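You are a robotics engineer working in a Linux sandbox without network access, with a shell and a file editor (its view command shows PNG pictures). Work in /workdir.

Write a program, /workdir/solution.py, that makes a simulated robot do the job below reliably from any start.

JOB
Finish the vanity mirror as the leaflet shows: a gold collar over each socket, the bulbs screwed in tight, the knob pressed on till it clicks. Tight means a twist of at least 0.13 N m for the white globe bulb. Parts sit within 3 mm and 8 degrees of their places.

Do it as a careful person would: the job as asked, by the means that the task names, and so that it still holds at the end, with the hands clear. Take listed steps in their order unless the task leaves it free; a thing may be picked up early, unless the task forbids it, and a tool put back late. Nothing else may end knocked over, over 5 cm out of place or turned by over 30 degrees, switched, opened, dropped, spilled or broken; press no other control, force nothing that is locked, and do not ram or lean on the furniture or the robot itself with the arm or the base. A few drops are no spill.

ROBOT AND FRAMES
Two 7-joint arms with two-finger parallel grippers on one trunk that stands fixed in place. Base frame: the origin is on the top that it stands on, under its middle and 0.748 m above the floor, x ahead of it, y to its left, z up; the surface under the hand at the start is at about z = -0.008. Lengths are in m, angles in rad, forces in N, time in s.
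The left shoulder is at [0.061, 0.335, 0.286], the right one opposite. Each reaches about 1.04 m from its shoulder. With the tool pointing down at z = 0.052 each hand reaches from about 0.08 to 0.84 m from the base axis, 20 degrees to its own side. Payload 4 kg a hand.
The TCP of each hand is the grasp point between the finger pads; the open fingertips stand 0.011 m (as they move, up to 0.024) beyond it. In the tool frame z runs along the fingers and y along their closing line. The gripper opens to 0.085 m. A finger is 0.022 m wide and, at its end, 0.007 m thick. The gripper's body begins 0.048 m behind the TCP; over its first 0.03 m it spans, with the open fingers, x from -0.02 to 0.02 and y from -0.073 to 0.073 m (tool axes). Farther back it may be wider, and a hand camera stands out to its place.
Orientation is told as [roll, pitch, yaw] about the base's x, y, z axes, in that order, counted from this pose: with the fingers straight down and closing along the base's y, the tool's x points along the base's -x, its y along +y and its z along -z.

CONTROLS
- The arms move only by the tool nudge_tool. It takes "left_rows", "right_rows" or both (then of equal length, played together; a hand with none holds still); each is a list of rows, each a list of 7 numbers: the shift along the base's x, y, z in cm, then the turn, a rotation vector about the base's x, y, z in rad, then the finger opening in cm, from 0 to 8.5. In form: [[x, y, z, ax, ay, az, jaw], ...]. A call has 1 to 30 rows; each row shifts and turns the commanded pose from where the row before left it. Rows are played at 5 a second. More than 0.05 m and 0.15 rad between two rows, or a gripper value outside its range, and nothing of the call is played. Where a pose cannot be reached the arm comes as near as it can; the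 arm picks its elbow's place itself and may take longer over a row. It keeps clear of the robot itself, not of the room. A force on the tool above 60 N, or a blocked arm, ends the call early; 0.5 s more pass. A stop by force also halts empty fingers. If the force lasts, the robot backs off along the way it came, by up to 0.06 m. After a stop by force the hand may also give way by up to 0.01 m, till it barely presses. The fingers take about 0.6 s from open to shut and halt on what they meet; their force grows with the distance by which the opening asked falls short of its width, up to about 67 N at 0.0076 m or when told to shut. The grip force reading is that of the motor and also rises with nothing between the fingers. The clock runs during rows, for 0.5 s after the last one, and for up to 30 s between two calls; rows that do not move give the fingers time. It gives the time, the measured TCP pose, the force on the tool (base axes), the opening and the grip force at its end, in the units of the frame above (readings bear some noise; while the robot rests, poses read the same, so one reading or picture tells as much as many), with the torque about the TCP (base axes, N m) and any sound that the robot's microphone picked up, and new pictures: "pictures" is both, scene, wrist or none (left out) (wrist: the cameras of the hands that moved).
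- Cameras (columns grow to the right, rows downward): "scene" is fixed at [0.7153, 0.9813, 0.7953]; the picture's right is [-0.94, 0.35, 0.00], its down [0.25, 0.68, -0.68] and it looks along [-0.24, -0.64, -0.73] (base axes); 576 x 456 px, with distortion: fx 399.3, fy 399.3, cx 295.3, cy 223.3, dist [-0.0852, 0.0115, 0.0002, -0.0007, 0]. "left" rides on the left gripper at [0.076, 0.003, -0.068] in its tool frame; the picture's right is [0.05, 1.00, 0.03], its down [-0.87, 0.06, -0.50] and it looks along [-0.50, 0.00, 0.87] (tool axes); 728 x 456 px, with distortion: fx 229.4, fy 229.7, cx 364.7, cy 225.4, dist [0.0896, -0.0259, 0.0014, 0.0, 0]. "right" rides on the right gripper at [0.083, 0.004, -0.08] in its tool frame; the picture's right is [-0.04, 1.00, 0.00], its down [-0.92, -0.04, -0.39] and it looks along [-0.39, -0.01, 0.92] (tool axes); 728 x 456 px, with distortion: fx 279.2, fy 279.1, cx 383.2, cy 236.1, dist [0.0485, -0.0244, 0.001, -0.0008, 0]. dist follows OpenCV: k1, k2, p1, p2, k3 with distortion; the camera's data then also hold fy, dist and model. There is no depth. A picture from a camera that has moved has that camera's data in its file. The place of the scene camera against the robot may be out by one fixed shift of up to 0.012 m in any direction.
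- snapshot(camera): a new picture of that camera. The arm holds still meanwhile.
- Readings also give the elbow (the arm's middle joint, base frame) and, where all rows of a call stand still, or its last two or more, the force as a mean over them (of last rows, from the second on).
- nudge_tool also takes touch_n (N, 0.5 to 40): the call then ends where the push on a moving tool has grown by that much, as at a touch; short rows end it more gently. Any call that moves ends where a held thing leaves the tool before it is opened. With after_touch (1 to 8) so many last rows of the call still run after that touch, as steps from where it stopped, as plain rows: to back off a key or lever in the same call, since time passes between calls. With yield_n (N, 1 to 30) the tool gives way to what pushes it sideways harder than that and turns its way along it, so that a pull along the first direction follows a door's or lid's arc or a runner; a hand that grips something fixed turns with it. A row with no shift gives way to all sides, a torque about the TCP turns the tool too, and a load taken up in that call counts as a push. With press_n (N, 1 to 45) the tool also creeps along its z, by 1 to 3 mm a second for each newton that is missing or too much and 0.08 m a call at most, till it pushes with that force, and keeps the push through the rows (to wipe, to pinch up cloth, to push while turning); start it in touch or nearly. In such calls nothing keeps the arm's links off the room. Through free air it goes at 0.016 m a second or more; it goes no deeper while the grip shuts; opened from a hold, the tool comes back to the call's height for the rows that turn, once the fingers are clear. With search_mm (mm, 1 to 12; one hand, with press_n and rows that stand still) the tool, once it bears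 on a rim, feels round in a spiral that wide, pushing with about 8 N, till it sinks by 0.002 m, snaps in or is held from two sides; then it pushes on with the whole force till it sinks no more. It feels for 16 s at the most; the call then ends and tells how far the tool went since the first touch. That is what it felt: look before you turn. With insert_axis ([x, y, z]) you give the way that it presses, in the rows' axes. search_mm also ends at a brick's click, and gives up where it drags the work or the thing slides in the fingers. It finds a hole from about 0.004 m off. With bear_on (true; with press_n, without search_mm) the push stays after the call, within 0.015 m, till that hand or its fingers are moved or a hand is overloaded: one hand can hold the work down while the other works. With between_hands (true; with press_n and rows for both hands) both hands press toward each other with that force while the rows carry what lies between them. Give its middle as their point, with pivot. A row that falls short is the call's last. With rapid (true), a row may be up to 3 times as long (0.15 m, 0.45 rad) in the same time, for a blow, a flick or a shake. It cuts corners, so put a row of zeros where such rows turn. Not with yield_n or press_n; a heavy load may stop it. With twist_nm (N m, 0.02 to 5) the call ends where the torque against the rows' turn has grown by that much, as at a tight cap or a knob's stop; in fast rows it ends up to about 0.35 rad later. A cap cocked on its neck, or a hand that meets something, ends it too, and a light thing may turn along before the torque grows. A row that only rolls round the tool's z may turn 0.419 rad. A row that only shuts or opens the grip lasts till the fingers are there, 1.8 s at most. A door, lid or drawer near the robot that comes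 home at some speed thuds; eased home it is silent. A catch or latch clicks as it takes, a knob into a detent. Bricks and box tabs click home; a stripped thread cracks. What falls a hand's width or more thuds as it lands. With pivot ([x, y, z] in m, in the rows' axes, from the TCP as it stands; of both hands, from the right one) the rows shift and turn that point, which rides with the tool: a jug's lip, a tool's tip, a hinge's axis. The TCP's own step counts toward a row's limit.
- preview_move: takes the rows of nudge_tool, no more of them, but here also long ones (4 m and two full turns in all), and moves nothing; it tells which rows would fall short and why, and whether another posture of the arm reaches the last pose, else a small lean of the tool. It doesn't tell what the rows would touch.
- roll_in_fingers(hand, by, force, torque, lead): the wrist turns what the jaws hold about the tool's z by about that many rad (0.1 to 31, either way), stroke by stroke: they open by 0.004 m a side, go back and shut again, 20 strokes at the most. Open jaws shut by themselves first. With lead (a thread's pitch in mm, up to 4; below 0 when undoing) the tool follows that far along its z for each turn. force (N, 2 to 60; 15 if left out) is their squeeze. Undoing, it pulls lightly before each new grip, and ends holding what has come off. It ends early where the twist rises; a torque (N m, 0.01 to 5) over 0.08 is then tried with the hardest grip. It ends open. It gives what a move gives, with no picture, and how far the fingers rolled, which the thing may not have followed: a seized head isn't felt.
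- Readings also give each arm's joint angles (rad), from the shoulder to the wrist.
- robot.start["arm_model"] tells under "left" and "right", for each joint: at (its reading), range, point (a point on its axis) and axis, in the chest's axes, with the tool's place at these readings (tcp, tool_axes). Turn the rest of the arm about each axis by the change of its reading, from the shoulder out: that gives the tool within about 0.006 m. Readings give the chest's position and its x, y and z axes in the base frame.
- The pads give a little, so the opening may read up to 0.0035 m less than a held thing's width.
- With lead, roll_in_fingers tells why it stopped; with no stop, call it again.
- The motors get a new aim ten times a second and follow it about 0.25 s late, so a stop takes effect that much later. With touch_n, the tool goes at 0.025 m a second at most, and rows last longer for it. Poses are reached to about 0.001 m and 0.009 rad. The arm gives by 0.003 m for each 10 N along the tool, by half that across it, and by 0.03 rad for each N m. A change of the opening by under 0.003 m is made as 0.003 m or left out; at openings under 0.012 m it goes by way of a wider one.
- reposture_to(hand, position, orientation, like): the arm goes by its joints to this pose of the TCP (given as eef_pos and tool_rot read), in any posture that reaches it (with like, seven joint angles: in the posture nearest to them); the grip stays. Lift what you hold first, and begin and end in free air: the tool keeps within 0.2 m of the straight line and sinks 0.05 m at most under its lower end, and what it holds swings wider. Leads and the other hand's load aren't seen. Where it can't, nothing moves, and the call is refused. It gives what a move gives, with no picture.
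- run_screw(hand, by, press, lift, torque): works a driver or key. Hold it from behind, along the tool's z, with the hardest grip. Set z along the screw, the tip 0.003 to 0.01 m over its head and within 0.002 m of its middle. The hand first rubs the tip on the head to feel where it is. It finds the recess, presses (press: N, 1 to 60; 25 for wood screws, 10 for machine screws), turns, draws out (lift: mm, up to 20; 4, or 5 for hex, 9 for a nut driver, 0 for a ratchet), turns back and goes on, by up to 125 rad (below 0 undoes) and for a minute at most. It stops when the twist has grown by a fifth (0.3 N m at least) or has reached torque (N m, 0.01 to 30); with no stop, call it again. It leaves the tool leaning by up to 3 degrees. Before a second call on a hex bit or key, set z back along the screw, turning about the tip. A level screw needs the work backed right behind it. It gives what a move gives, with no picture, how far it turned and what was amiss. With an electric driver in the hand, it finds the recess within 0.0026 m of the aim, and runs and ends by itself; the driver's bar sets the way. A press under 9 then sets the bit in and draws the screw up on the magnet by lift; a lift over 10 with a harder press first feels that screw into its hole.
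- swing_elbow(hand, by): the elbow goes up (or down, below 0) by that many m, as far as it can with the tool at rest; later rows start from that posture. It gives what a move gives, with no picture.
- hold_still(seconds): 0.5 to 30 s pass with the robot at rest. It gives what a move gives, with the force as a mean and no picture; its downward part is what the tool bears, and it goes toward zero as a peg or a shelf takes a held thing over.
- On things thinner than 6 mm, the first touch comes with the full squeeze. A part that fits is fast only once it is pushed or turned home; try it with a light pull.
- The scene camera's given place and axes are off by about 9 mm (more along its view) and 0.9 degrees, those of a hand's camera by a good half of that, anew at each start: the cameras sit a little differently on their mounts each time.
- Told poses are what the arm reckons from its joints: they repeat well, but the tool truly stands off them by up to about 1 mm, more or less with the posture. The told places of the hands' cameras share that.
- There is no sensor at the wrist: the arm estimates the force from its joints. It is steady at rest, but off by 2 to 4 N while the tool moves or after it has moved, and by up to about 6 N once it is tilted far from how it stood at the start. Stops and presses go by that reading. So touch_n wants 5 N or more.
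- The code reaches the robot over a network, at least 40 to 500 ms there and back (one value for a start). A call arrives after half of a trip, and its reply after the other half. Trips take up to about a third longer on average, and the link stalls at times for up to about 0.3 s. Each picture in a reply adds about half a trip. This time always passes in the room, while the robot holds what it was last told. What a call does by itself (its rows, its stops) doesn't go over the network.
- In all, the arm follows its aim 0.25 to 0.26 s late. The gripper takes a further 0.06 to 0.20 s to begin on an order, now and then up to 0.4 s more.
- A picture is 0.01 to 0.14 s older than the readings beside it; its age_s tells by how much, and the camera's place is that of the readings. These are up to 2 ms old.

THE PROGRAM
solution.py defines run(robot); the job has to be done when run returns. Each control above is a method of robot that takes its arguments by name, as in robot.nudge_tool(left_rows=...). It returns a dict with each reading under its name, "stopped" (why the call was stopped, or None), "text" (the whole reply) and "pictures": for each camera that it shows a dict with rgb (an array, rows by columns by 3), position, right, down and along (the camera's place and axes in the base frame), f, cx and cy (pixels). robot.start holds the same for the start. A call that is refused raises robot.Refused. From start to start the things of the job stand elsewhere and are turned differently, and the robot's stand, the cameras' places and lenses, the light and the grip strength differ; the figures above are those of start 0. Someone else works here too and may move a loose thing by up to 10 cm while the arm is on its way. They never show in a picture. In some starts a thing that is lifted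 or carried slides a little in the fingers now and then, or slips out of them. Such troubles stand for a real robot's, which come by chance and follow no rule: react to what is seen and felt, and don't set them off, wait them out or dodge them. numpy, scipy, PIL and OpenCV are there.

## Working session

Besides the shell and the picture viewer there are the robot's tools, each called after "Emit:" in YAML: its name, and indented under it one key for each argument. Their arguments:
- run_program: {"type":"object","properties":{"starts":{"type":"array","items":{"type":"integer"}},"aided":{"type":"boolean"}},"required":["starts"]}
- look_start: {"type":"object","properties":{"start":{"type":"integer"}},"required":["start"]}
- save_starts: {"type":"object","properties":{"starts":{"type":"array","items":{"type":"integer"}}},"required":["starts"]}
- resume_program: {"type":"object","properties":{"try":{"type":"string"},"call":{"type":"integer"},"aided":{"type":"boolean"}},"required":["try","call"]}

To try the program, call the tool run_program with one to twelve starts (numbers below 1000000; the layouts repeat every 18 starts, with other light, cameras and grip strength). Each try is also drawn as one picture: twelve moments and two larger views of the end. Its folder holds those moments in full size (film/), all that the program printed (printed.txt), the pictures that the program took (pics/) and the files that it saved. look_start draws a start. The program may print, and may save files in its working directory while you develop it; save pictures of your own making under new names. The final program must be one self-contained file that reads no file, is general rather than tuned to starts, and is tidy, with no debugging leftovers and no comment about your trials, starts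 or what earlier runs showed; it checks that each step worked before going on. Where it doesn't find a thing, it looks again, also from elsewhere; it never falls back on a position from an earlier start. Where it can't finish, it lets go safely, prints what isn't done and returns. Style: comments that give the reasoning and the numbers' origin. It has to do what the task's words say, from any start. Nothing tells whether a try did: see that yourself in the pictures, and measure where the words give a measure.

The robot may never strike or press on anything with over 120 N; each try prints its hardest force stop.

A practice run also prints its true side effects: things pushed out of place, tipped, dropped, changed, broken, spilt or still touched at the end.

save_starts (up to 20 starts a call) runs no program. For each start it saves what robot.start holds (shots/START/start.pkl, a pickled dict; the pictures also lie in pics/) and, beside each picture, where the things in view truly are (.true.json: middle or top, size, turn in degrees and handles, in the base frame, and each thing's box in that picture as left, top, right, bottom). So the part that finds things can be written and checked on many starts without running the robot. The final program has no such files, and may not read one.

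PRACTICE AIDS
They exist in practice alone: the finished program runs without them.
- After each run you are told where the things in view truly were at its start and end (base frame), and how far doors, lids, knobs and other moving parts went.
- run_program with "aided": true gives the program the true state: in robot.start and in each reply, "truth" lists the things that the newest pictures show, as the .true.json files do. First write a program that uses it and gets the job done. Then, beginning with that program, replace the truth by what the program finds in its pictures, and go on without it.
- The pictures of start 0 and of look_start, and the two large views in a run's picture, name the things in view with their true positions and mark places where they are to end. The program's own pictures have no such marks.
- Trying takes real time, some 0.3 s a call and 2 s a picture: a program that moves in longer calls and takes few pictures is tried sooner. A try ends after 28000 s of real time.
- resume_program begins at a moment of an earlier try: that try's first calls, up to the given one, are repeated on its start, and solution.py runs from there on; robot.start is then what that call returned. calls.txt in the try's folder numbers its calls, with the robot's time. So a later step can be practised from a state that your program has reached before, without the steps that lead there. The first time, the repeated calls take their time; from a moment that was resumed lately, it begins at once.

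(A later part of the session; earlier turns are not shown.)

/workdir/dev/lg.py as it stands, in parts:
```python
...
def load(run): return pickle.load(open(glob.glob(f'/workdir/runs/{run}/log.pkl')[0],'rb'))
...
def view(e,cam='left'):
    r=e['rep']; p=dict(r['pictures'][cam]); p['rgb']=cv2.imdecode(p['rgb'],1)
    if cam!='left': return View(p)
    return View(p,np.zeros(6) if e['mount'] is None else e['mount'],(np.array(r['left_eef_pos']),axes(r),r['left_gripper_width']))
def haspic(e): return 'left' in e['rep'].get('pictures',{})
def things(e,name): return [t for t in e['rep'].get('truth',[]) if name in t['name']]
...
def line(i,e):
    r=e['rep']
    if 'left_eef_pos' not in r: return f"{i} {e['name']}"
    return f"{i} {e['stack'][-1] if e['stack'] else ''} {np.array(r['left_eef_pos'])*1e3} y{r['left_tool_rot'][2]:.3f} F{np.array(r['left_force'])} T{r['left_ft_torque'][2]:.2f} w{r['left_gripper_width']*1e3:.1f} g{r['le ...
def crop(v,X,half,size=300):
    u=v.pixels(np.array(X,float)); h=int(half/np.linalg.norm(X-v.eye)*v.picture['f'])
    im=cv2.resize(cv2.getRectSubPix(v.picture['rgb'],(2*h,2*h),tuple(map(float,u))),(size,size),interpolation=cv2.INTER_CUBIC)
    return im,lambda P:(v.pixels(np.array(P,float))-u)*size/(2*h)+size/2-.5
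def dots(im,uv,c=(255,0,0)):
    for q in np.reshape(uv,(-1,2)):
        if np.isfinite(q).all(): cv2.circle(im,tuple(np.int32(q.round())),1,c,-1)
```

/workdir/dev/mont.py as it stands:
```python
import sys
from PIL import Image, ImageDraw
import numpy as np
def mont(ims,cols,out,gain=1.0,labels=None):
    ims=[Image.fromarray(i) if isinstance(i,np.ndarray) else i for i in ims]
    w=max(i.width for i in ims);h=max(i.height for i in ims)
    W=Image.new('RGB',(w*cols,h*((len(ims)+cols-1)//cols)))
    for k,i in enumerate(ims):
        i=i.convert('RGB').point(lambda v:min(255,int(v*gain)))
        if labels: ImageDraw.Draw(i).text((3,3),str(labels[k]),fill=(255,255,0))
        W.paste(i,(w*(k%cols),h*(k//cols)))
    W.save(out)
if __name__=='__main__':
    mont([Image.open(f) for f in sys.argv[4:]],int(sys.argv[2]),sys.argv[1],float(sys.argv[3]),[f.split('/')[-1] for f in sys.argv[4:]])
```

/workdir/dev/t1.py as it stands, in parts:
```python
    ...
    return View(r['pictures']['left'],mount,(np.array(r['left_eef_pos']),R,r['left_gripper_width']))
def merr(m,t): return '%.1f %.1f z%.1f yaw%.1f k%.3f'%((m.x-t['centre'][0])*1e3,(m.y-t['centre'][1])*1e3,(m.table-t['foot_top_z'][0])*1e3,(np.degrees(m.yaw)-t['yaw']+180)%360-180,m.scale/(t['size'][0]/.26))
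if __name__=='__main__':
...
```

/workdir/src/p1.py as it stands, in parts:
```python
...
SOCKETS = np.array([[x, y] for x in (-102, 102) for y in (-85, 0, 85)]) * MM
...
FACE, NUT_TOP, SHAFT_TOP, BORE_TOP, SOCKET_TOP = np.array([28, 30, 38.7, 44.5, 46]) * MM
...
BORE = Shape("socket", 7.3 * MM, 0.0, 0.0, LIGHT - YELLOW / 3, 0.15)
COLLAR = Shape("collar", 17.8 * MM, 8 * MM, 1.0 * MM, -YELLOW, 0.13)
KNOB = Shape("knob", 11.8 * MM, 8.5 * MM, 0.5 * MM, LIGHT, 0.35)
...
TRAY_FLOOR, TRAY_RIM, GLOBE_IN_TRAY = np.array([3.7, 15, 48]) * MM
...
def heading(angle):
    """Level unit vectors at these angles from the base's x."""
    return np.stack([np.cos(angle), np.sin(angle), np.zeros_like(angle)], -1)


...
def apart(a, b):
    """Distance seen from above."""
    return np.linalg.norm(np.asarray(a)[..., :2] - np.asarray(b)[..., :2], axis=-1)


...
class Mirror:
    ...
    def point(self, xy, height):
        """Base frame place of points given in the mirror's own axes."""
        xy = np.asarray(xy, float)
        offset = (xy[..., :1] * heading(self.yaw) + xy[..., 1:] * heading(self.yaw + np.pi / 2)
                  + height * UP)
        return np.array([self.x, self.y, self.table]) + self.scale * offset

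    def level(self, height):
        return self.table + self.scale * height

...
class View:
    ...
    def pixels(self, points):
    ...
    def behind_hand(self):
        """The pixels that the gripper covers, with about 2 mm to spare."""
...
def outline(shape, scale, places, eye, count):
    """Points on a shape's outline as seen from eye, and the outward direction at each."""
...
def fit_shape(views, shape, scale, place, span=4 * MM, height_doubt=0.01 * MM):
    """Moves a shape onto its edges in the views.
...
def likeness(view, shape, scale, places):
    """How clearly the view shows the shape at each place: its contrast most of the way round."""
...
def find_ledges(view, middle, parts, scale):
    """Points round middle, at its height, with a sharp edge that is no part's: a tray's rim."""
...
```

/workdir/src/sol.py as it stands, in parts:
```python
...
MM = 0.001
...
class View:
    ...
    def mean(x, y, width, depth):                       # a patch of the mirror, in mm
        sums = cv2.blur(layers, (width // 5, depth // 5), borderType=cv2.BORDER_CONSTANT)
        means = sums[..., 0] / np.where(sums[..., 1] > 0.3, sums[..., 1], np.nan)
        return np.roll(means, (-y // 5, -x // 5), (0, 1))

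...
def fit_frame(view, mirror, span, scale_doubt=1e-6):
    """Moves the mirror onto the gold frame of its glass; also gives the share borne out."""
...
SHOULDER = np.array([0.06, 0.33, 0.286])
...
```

View /workdir/v/a1.png

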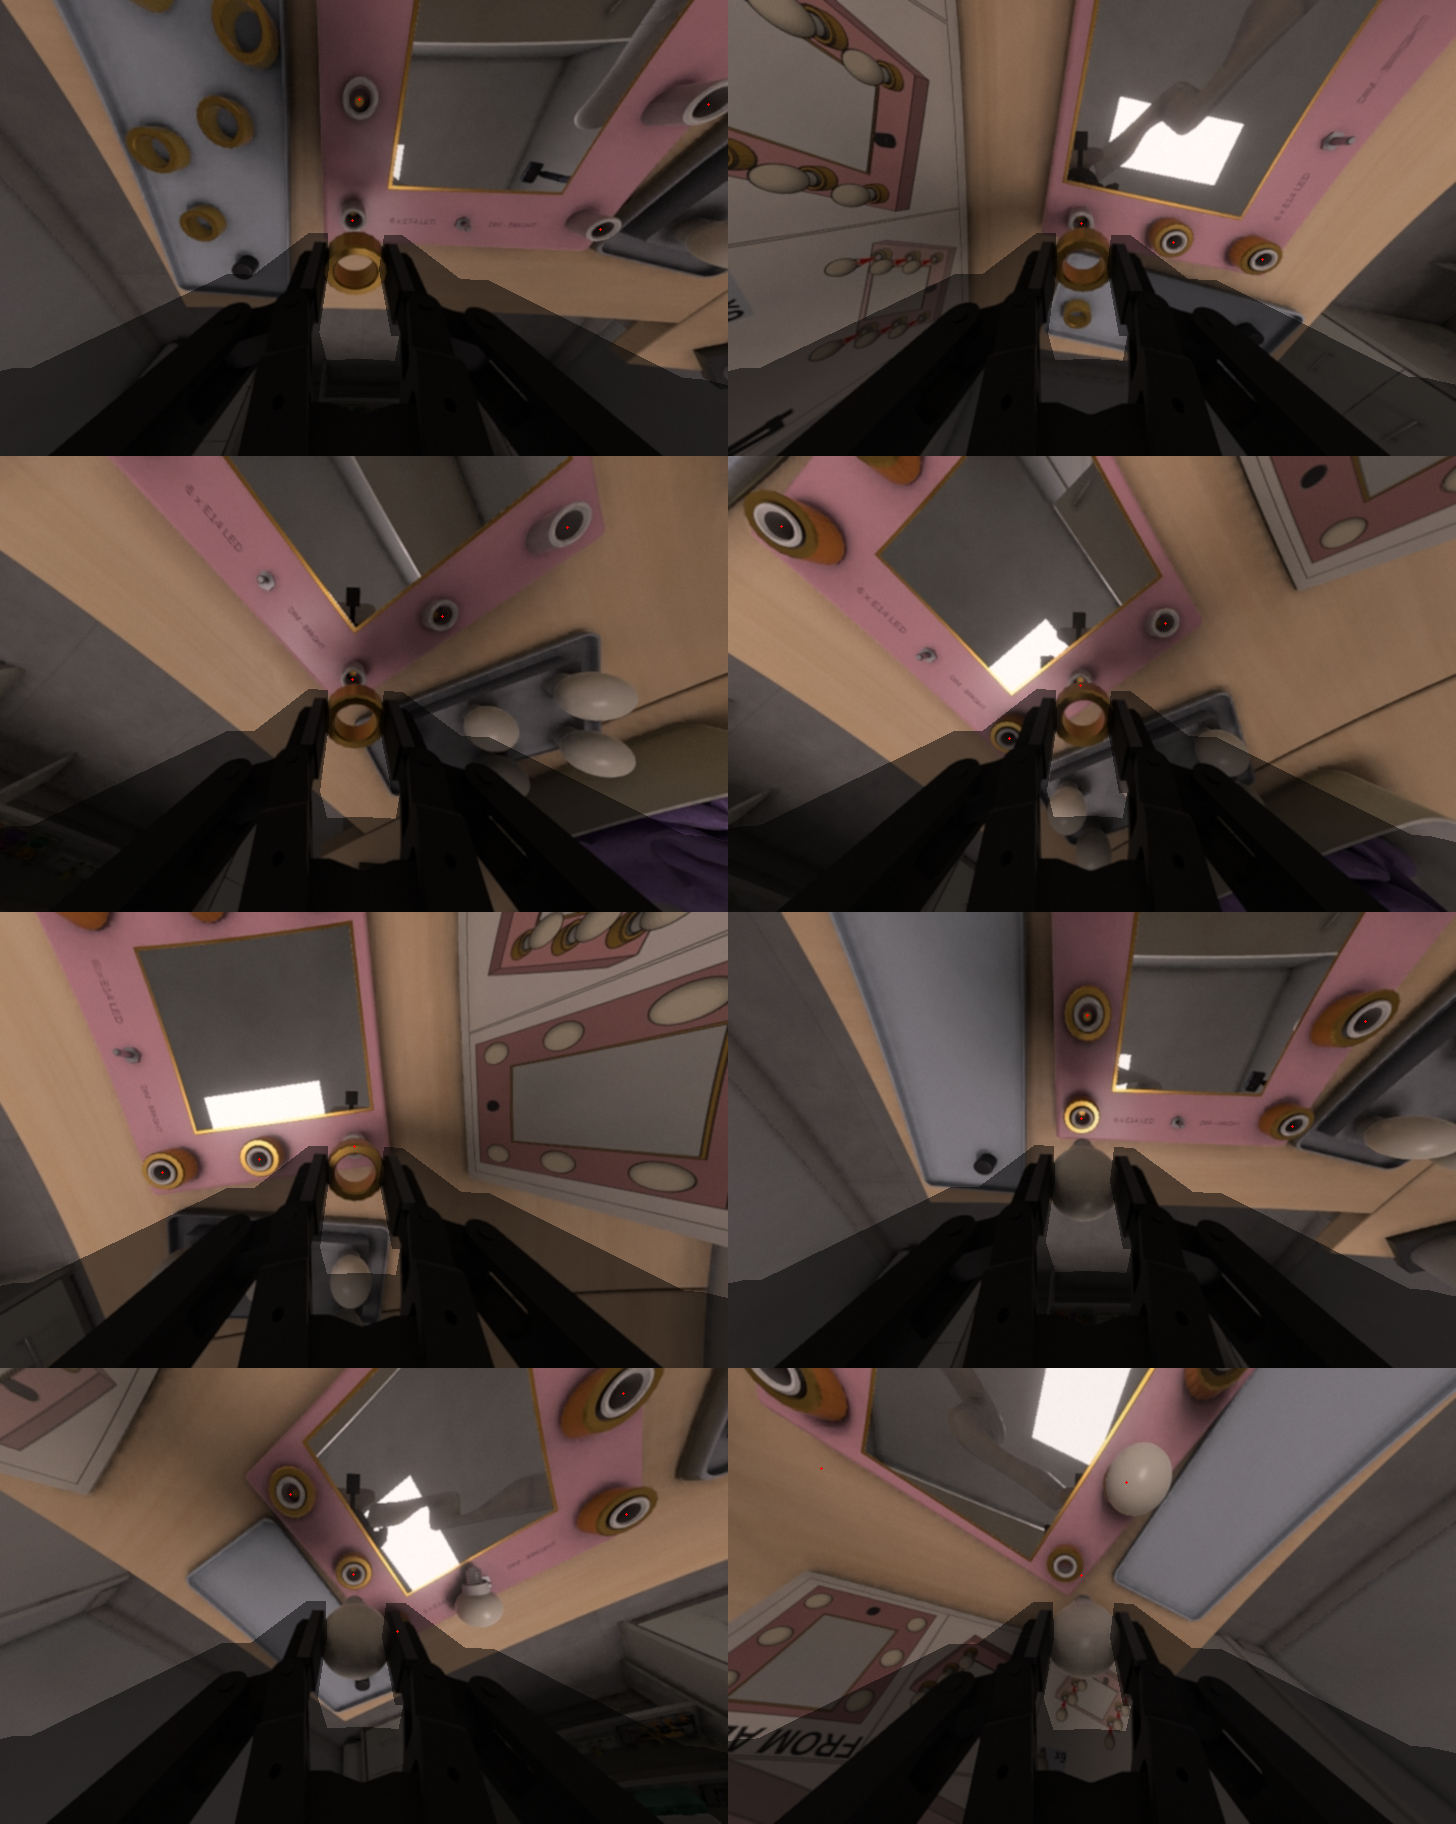

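```bash
cd /workdir/dev && cat > a2.py <<'E'
from lg import *
import sys
L=load(sys.argv[1])
for r in sys.argv[2:]:
  a,b=map(int,r.split('-'))
  for i in range(a,b+1):
    e=L[i]; t=things(e,'pink') if haspic(e) else []
    print(line(i,e),[(x['centre'][:2],x['yaw']) for x in t])
E
python3 a2.py 013_start5 20-22 151-189 228-260; cat ../runs/013_start5/printed.txt | tail -30 | cut -c1-400
```

```text
20 travel [745.5 548.5  49.9] y2.793 F[-0.5  0.8  1. ] T0.10 w43.7 g0   [([0.596, 0.449], -136.0)]
21 pick [744.6 548.2  26.1] y2.793 F[-0.7  0.7  2.9] T0.04 w43.7 g0 STOP  []
22 recover [744.5 548.2  25.9] y2.793 F[-0.1  0.7  1.9] T0.03 w50.4 g0   []
151 travel [674.9 532.2 130.7] y1.661 F[-0.9  0.2  0.8] T0.07 w38.1 g45   [([0.601, 0.463], -137.0)]
152 put_on [674.1 530.9  88.6] y1.661 F[0.6 1.5 0.5] T-0.02 w38.1 g44   []
153 put_on [674.8 530.6  79.5] y1.661 F[-1.7  2.   3.2] T-0.06 w38.1 g44 STOP  []
154 put_on [674.9 530.6  79.5] y1.661 F[-0.4  1.7  1.4] T-0.09 w48.3 g0   []
155 check_seated [674.5 530.9 130.3] y1.653 F[1.4 1.7 0.6] T-0.09 w47.9 g0   [([0.601, 0.463], -137.0)]
156 screw_in [674.6 531.  130.1] y-0.660 F[-0.8  1.8  0.9] T0.01 w51.1 g0   []
157 screw_in [674.6 530.7 130.1] y-0.384 F[-1.6  1.1  0.3] T-0.02 w51.1 g0   []
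158 screw_in [674.3 531.1  79.5] y-0.386 F[-1.2  1.   1.1] T-0.01 w51.1 g0   []
159 screw_in [674.4 531.4  80.3] y-0.386 F[-1.5  1.2  1.2] T-0.04 w38.8 g32   []
160 turn_in [674.4 530.6  78.5] y1.250 F[0.2 1.  0.8] T0.12 w38.8 g32   []
161 screw_in [674.2 530.9  78.3] y1.248 F[-0.1  1.5  0.3] T0.12 w50.0 g0   []
162 screw_in [674.2 531.   78.6] y-0.380 F[-1.2  0.9  0.3] T0.15 w50.0 g0   []
163 screw_in [674.2 531.3  78.6] y-0.382 F[-0.8  1.6  0.5] T0.14 w38.8 g32   []
164 turn_in [674.4 530.7  76.5] y1.248 F[-1.9  0.9  4.5] T-0.12 w38.8 g32   []
165 screw_in [674.3 530.6  75.6] y1.248 F[-1.2  1.   2.7] T0.00 w50.0 g0   []
166 screw_in [674.3 530.6  75.4] y-0.382 F[-0.8  1.   0.9] T0.01 w50.0 g0   []
167 screw_in [674.3 531.1  76.3] y-0.384 F[0.4 2.5 2. ] T-0.05 w38.8 g26   []
168 turn_in [674.2 530.7  74.4] y1.243 F[-0.6  1.3  3.5] T0.05 w38.8 g26   []
169 screw_in [674.3 531.   73.5] y1.248 F[-0.7  2.4  1.8] T0.02 w50.0 g0   []
170 screw_in [674.6 530.9  73.2] y-0.379 F[0.1 1.9 0.8] T0.02 w50.0 g0   []
171 screw_in [674.8 531.2  73.3] y-0.381 F[0.2 1.1 0.7] T-0.01 w38.1 g24   []
172 turn_in [673.9 531.6  71.6] y1.255 F[-0.7  1.6  2.9] T0.12 w38.8 g28   []
173 screw_in [674.6 531.1  70.6] y1.246 F[-0.5  1.9  1.2] T0.04 w50.0 g0   []
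174 screw_in [674.3 530.7  71.5] y-0.379 F[-1.   1.4 -1.1] T-0.09 w50.0 g0   []
175 screw_in [674.4 530.7  71.3] y-0.382 F[-0.4  1.   2.1] T0.00 w38.8 g84   []
176 bear_down [674.4 530.7  71.3] y-0.382 F[-4.3 -0.6 13.2] T0.01 w38.8 g84   []
177 bear_down [674.4 530.8  71.3] y-0.380 F[-6.9 -1.5 19. ] T0.05 w38.8 g83   []
178 bear_down [674.4 530.8  71.3] y-0.380 F[-8.2 -2.  22. ] T0.07 w38.8 g83   []
179 turn_in [675.5 531.4  71.3] y-0.384 F[1.4 2.6 2.9] T-0.07 w38.8 g84 STOP  [([0.588, 0.481], -150.0)]
180 bear_down [675.6 531.3  71.3] y-0.384 F[-2.3  2.1 12.5] T-0.05 w38.8 g83   []
181 bear_down [675.6 531.4  71.2] y-0.384 F[-4.6  1.1 18.4] T-0.06 w38.8 g83   []
182 bear_down [675.6 531.4  71.2] y-0.384 F[-5.8  0.5 21.3] T-0.05 w38.8 g84   []
183 turn_in [675.6 531.4  71.2] y-0.388 F[-5.6  0.5 20.9] T0.11 w38.8 g84   []
184 turn_in [675.6 531.4  71.2] y-0.389 F[-5.2  0.2 20.8] T0.44 w38.8 g84   []
185 screw_in [675.6 531.4  71.2] y-0.388 F[-5.9  0.5 21. ] T0.01 w38.8 g83   []
186 screw_in [675.6 531.3  71.3] y-0.388 F[1.7 3.5 1.9] T-0.01 w38.8 g84   []
187 screw_in [674.5 530.7  70.3] y-0.386 F[-0.6  1.5  2. ] T0.00 w50.0 g0   []
188 screw_in [674.1 531.2 121. ] y-0.386 F[0.6 0.  0.6] T0.00 w50.0 g0   [([0.588, 0.481], -150.0)]
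189 travel [432.3 362.7 165. ] y-0.435 F[1.2 2.  0.4] T0.16 w50.0 g0   [([0.588, 0.481], -150.0)]
228 put_on [460.2 503.4  80.4] y-2.533 F[0.6 1.4 0.9] T0.01 w47.6 g0   []
229 check_seated [459.8 503.3 130.5] y-2.524 F[ 0.2  1.6 -0.6] T0.00 w47.6 g0   [([0.588, 0.481], -150.0)]
230 screw_in [460.2 503.  131. ] y-0.285 F[-0.2  1.5 -0.6] T-0.07 w50.8 g0   []
231 screw_in [460.1 502.8  79.8] y-0.288 F[0.1 1.5 2.7] T0.16 w50.8 g0   []
232 screw_in [460.1 502.7  80. ] y-0.288 F[0.1 1.3 3.2] T0.16 w38.8 g29   []
233 turn_in [460.1 503.9  78.3] y1.337 F[-6.1 -0.9  2.7] T0.07 w38.8 g29   []
234 screw_in [460.1 503.9  78.4] y1.335 F[-0.6  1.8  0.9] T-0.06 w50.8 g0   []
235 screw_in [460.5 503.2  76.9] y-0.292 F[-0.9  1.6  1.4] T-0.12 w50.8 g0   []
236 screw_in [460.5 503.4  77.2] y-0.293 F[-0.3  1.2  1.8] T-0.09 w38.8 g28   []
237 turn_in [459.9 503.3  75.1] y1.337 F[-2.5  0.7  2.7] T0.04 w38.8 g28   []
238 screw_in [460.  503.2  75.1] y1.348 F[-1.6  2.2  0.8] T-0.04 w50.0 g0   []
239 screw_in [460.7 503.   75.2] y-0.288 F[0.1 0.5 1.6] T-0.04 w50.0 g0   []
240 screw_in [460.5 502.9  75.2] y-0.288 F[-0.2  1.   1.3] T-0.04 w38.5 g25   []
241 turn_in [460.  503.8  73. ] y1.337 F[-2.4  0.   0.7] T0.18 w38.5 g25   []
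242 screw_in [459.9 503.6  72.8] y1.346 F[-1.1  1.   0.2] T0.24 w50.0 g0   []
243 screw_in [460.7 502.7  72.1] y-0.290 F[0.2 2.  1.7] T0.05 w50.0 g0   []
244 screw_in [460.6 503.1  73.3] y-0.290 F[-0.5  1.3  0.6] T0.02 w38.8 g31   []
245 turn_in [461.5 502.5  71.1] y1.340 F[-0.5 -0.2  2.8] T0.05 w38.8 g32   []
246 screw_in [459.6 503.2  70. ] y1.340 F[-0.5  1.4  0.8] T0.05 w50.0 g0   []
247 screw_in [459.3 503.8  70.3] y-0.293 F[-0.1  1.5  0.7] T-0.07 w50.0 g0   []
248 screw_in [459.2 503.6  71.1] y-0.293 F[-0.5  1.5  4.1] T-0.06 w38.8 g71   []
249 bear_down [459.2 503.7  71. ] y-0.293 F[-4.  -1.  19.5] T-0.08 w38.8 g73   []
250 bear_down [459.2 503.7  71. ] y-0.293 F[-5.1 -1.2 21.5] T-0.08 w38.8 g72   []
251 turn_in [459.2 503.6  71.1] y-0.293 F[0.4 2.1 2. ] T0.01 w38.8 g72 STOP  [([0.582, 0.452], -163.0)]
252 bear_down [459.2 503.7  71.1] y-0.293 F[-4.  -0.8 19.3] T-0.03 w38.8 g73   []
253 bear_down [459.2 503.7  71. ] y-0.293 F[-5.1 -1.6 23.9] T-0.04 w38.8 g72   []
254 turn_in [459.2 503.7  71. ] y-0.295 F[-5.2 -2.2 23.7] T0.28 w38.8 g72   []
255 turn_in [459.2 503.8  71. ] y-0.295 F[-4.7 -2.5 23.5] T0.44 w38.8 g72   []
256 screw_in [459.3 503.8  71. ] y-0.293 F[-5.3 -2.1 23.8] T0.00 w38.8 g72   []
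257 screw_in [459.3 503.7  71.1] y-0.293 F[-2.   2.   1.7] T0.05 w38.8 g72   []
258 screw_in [460.  503.8  70.9] y-0.298 F[-0.1  1.5  0.7] T-0.13 w49.7 g0   []
259 screw_in [460.  503.5 120.8] y-0.298 F[-1.   1.6 -0.3] T-0.07 w49.7 g0   [([0.582, 0.452], -163.0)]
260 recover [460.  503.4 120.7] y-0.298 F[-1.   1.7 -0.3] T-0.07 w56.7 g0   []
the fingers met something beside the collar
the socket is not where it was seen
the socket is not where it was seen
the socket is not where it was seen
the socket is not where it was seen
the knob is gone
no loose knob is in sight
no loose knob is in sight
the socket is not where it was seen
the socket is not where it was seen
the fingers met something beside the bulb
the socket is not where it was seen
the bulb does not sit right
the socket is not where it was seen
no loose bulb is in sight
the bulb is gone
no loose bulb is in sight
no loose bulb is in sight
no loose bulb is in sight
no loose bulb is in sight
```

```bash
cd /workdir/dev && cat > a3.py <<'E'
from lg import *
import json
for s in range(18):
    for f in glob.glob(f'../shots/{s}/**/*scene*.true.json',recursive=True):
        T=json.load(open(f)); T=T if isinstance(T,list) else T.get('things',T)
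        print(s,[round(t['size'][0]/.26,3) for t in T if 'pink' in t['name']],end='; ')
print()
L=load('013_start5')
ims=[]
for i in (19,112,114,115):
    e=L[i]; v=view(e); m=Mirror(*e['mirror']); print(line(i,e),m.scale)
    im=v.picture['rgb'].copy(); im[v.behind_hand()]//=2
    if i==19:
        parts=[(COLLAR,np.array(t['centre'])) for t in things(e,'gold')]
        led=find_ledges(v,np.array([.745,.548,m.level(TRAY_RIM)]),parts,m.scale)
        im2,pr=crop(v,np.array([.745,.548,0]),.06,456); dots(im2,pr(led)); im=np.hstack([im2,im[:,:272]*0])
    else:
        for t in things(e,'knob'):
            p=np.array(t['centre']); print(p,likeness(v,KNOB,m.scale,p[None]),fit_shape([v],KNOB,m.scale,p)); dots(im,v.pixels(p))
    ims.append(im)
W=np.vstack([np.hstack(ims[i:i+2]) for i in range(0,4,2)])
cv2.imwrite('../v/a3.png',W[...,::-1])
E
python3 a3.py
```

```text
0 [0.981]; 1 [0.969]; 2 [1.012]; 3 [0.935]; 4 [1.038]; 5 [0.985]; 6 [1.023]; 7 [0.938]; 8 [1.023]; 9 [1.062]; 10 [1.023]; 11 [0.927]; 12 [0.946]; 13 [0.973]; 14 [0.958]; 15 [1.012]; 16 [0.946]; 17 [0.938]; 
19 travel [712.7 574.2 130.4] y2.353 F[0.3 1.4 0.9] T-0.05 w43.7 g0   0.9851999189169037
112 travel [556.5 439.4 154.9] y-2.531 F[ 0.4  0.  -0.1] T-0.06 w43.7 g0   0.9851999176827267
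[0.6 0.7 0. ] [nan] (array([0.6, 0.7, 0. ]), 0.0)
114 travel [608.6 439.  296.6] y-0.979 F[-0.1  1.   0.3] T0.02 w50.8 g0   0.9851999176827267
[0.6 0.7 0. ] [nan] (array([0.6, 0.7, 0. ]), np.float64(0.1875))
115 travel [584.4 438.1 296.5] y-2.574 F[1.1 1.5 0.7] T-0.03 w50.8 g0   0.9851999176827267
[0.6 0.7 0. ] [nan] (array([0.6, 0.7, 0. ]), np.float64(0.4791666666666667))
```

View /workdir/v/a3.png

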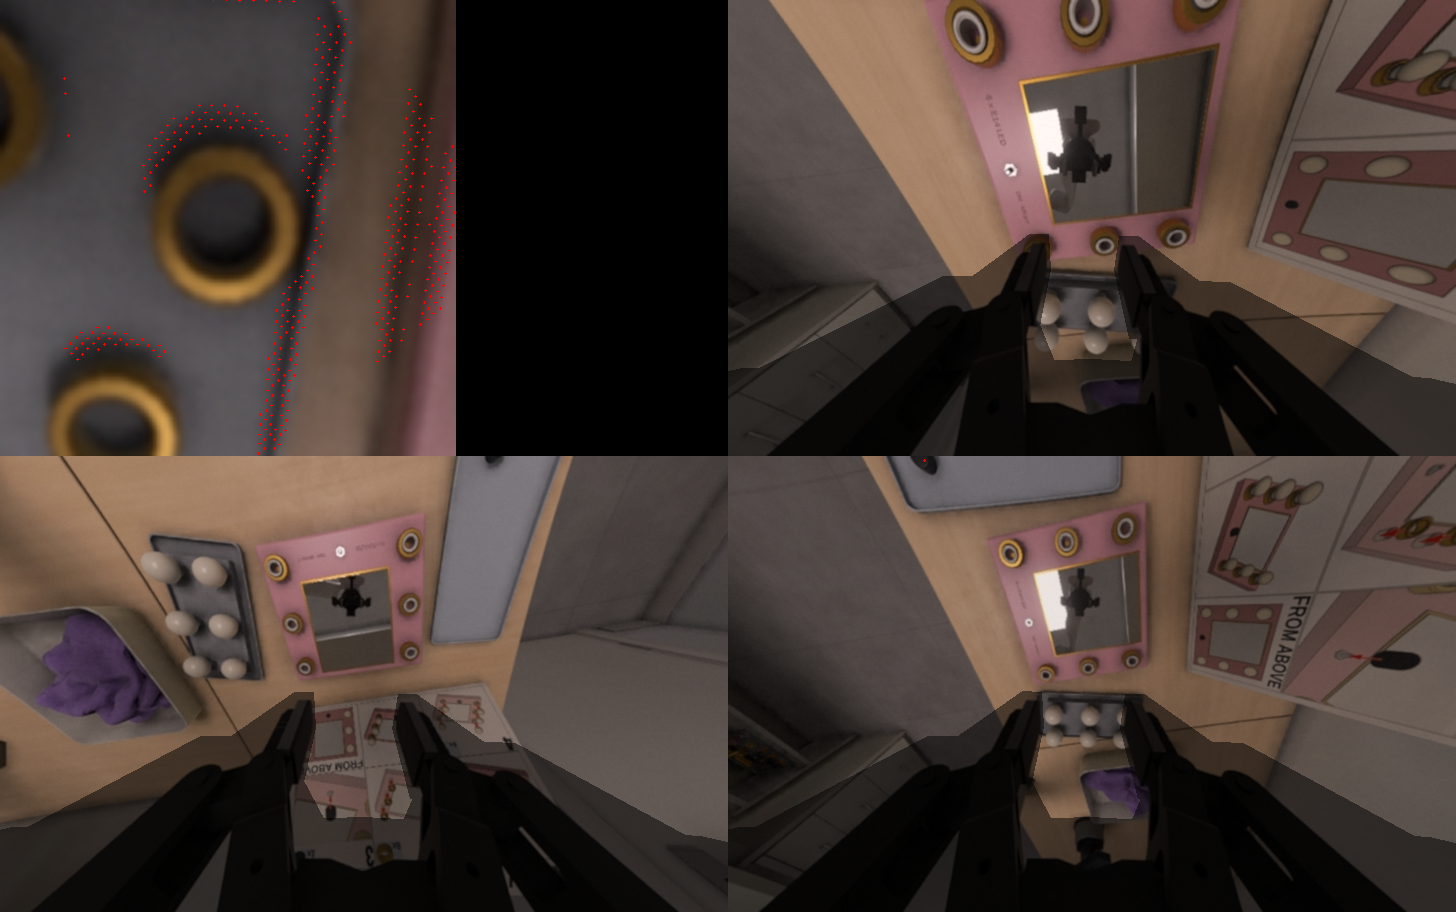

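```bash
cd /workdir/dev && cat > a4.py <<'E'
from lg import *
import json
for s in range(36):
    f=glob.glob(f'../shots/{s}/**/*scene*.true.json',recursive=True)[0]
    T=json.load(open(f)); T=T if isinstance(T,list) else T.get('things',T)
    tr=[t for t in T if 'blue' in t['name']]; mi=[t for t in T if 'pink' in t['name']][0]
    if not tr: continue
    tr=tr[0]; y=np.radians(tr['yaw']); out=[]
    for t in T:
        if 'gold' in t['name'] or 'knob' in t['name']:
            d=np.array(t['centre'])-tr['centre']; r=t['size'][0]/2
            g=sorted([tr['size'][0]/2-abs(d@heading(y))-r,tr['size'][1]/2-abs(d@heading(y+np.pi/2))-r])
            if g[1]<.022: out.append(('K' if 'knob' in t['name'] else 'c')+'%d/%d'%(g[0]*1e3,g[1]*1e3))
    far=max(apart(t['centre'],mi['centre']) for t in T if any(n in t['name'] for n in('gold','knob','globe')))
    print(s,'h%d'%(tr['size'][2]*1e3),'far %.2f'%far,*out,end=' | ')
L=load('013_start5')
tz=np.array([e['rep']['left_ft_torque'][2] for e in L if 'left_ft_torque' in e['rep'] and e['rep']['left_gripper_force']<5]); print('\n',len(tz),tz.std(),tz.min(),tz.max())
ims=[]
for i,s in ((14,0),(127,0),(136,0),(151,1),(216,2),(98,4)):
    e=L[i]; v=view(e); m=Mirror(*e['mirror']); p=m.point(SOCKETS[s],BORE_TOP)
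    im,pr=crop(v,p,.025,240); dots(im,pr(outline(BORE,m.scale,p,v.eye,16)[0])); ims.append(im)
cv2.imwrite('../v/a4.png',np.hstack(ims)[...,::-1])
E
python3 a4.py
```

```text
0 h12 far 0.31 | 2 h12 far 0.32 c9/21 c14/14 | 5 h12 far 0.30 | 8 h14 far 0.30 | 11 h14 far 0.31 | 17 h13 far 0.27 | 18 h12 far 0.31 | 23 h12 far 0.30 | 26 h14 far 0.30 | 28 h12 far 0.33 c10/11 | 29 h14 far 0.31 | 35 h13 far 0.27 | 
 174 0.07457540445701476 -0.17 0.24
```

View /workdir/v/a4.png

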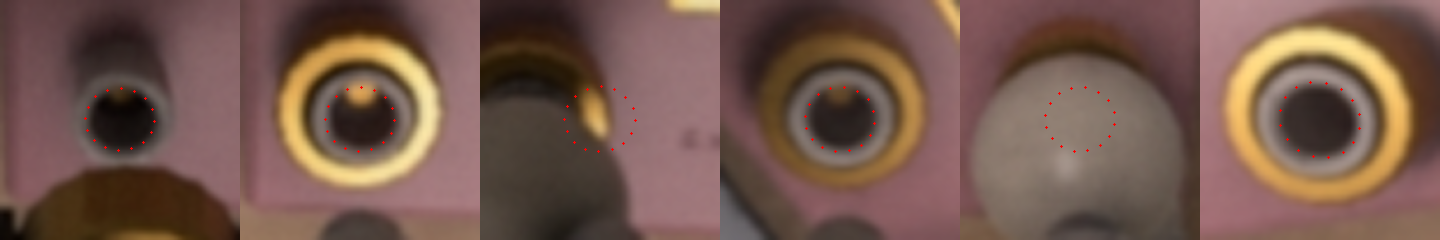

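```bash
cd /workdir/dev && sed -i "s/'blue' in/'collar tray' in/; s/'gold' in t\['name'\]/'bulb collar' in t['name']/; s/in('gold'/in('bulb collar'/; /^L=load/,\$d" a4.py && python3 a4.py
```

```text
0 h12 far 0.31 | 2 h12 far 0.32 c9/21 c14/14 | 5 h12 far 0.30 | 8 h14 far 0.30 | 11 h14 far 0.31 | 17 h13 far 0.27 | 18 h12 far 0.31 | 23 h12 far 0.30 | 26 h14 far 0.30 | 28 h12 far 0.33 c10/11 | 29 h14 far 0.31 | 35 h13 far 0.27 | 
```

```bash
cd /workdir/dev && python3 - <<'E'
import re
s=open('a4.py').read()
s=s.replace("""    f=glob.glob(f'../shots/{s}/**/*scene*.true.json',recursive=True)[0]
    T=json.load(open(f)); T=T if isinstance(T,list) else T.get('things',T)
""","""    T={}
    for f in glob.glob(f'../shots/{s}/**/*.true.json',recursive=True):
        U=json.load(open(f)); U=U if isinstance(U,list) else U.get('things',U)
        for t in U: T[(t['name'],*t.get('centre',[]))]=t
    T=list(T.values())
    if s<2: print({t['name'] for t in T})
""")
open('a4.py','w').write(s)
E
python3 a4.py
```

```text
{'pink vanity mirror', 'black dimmer knob', 'white globe bulb', 'gold bulb collar', 'blue collar tray', 'grey bulb tray'}
0 h12 far 0.31 | {'pink vanity mirror', 'black dimmer knob', 'white globe bulb', 'gold bulb collar', 'grey bulb tray'}
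2 h12 far 0.32 c9/21 c14/14 | 5 h12 far 0.30 | 8 h14 far 0.30 | 11 h14 far 0.31 | 17 h13 far 0.27 | 18 h12 far 0.31 | 23 h12 far 0.30 | 26 h14 far 0.30 | 28 h12 far 0.33 c10/11 | 29 h14 far 0.31 | 35 h13 far 0.27 | 
```

```bash
cd /workdir/dev && cat > a5.py <<'E'
from lg import *
import json
far=[];tilts=set();gaps=[]
for s in range(36):
    T={}
    for f in glob.glob(f'../shots/{s}/**/*.true.json',recursive=True):
        U=json.load(open(f)); U=U if isinstance(U,list) else U.get('things',U)
        for t in U: T[(t['name'],*t.get('centre',[]))]=t
    T=list(T.values()); mi=[t for t in T if 'pink' in t['name']][0]
    m=Mirror(*mi['centre'][:2],mi['foot_top_z'][0],np.radians(mi['yaw']),mi['size'][0]/.26)
    far.append(round(apart(m.point(SOCKETS,0),SHOULDER).max(),3))
    tilts|={(t['name'],t.get('tilt')) for t in T}
    C=np.array([t['centre'] for t in T if 'bulb collar' in t['name']])
    if len(C)>1: d=apart(C[:,None],C[None]); gaps.append(round((d[d>0].min()-.036*m.scale)*1e3))
print(sorted(map(float,far))[-12:],tilts,sorted(gaps)[:10])
# frame height
L=load('013_start5')
import sol
for h in (28,29,30,31,32):
    out=[]
    for i,e in enumerate(L[:126]):
        if i>10 and haspic(e) and e['stack'][-1:]!=['pick']:
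            v=view(e); m=Mirror(*e['mirror']); m=replace(m,x=.5963,y=.4498,table=m.table+(h-28)*MM)
            m2,sh=fit_frame(v,m,8*MM)
            if sh>.3: out.append([(m2.x-m.x)*1e3,(m2.y-m.y)*1e3,np.degrees(m2.yaw),sh])
    out=np.array(out); print(h,len(out),['%.2f'%x for x in out.std(0)],out[:,3].mean())
E
python3 a5.py
```

```text
[0.636, 0.637, 0.637, 0.637, 0.647, 0.647, 0.659, 0.659, 0.663, 0.664, 0.679, 0.679] {('purple pyjama t-shirt', None), ('grey bulb tray', 0), ('black dimmer knob', 0), ('gold bulb collar', 0), ('white globe bulb', 0), ('pink vanity mirror', 0), ('white laundry basket', 0), ('blue collar tray', 0)} [12, 12, 12, 12, 12, 12, 13, 13, 14, 14]
28 44 ['0.56', '0.63', '0.20', '0.23'] 0.7412405303030302
29 45 ['0.68', '0.66', '0.17', '0.25'] 0.6835648148148148
30 45 ['0.91', '0.89', '0.27', '0.25'] 0.6506944444444445
31 44 ['1.25', '1.19', '0.16', '0.23'] 0.6247632575757576
32 44 ['1.57', '1.47', '0.13', '0.22'] 0.6070075757575757
```

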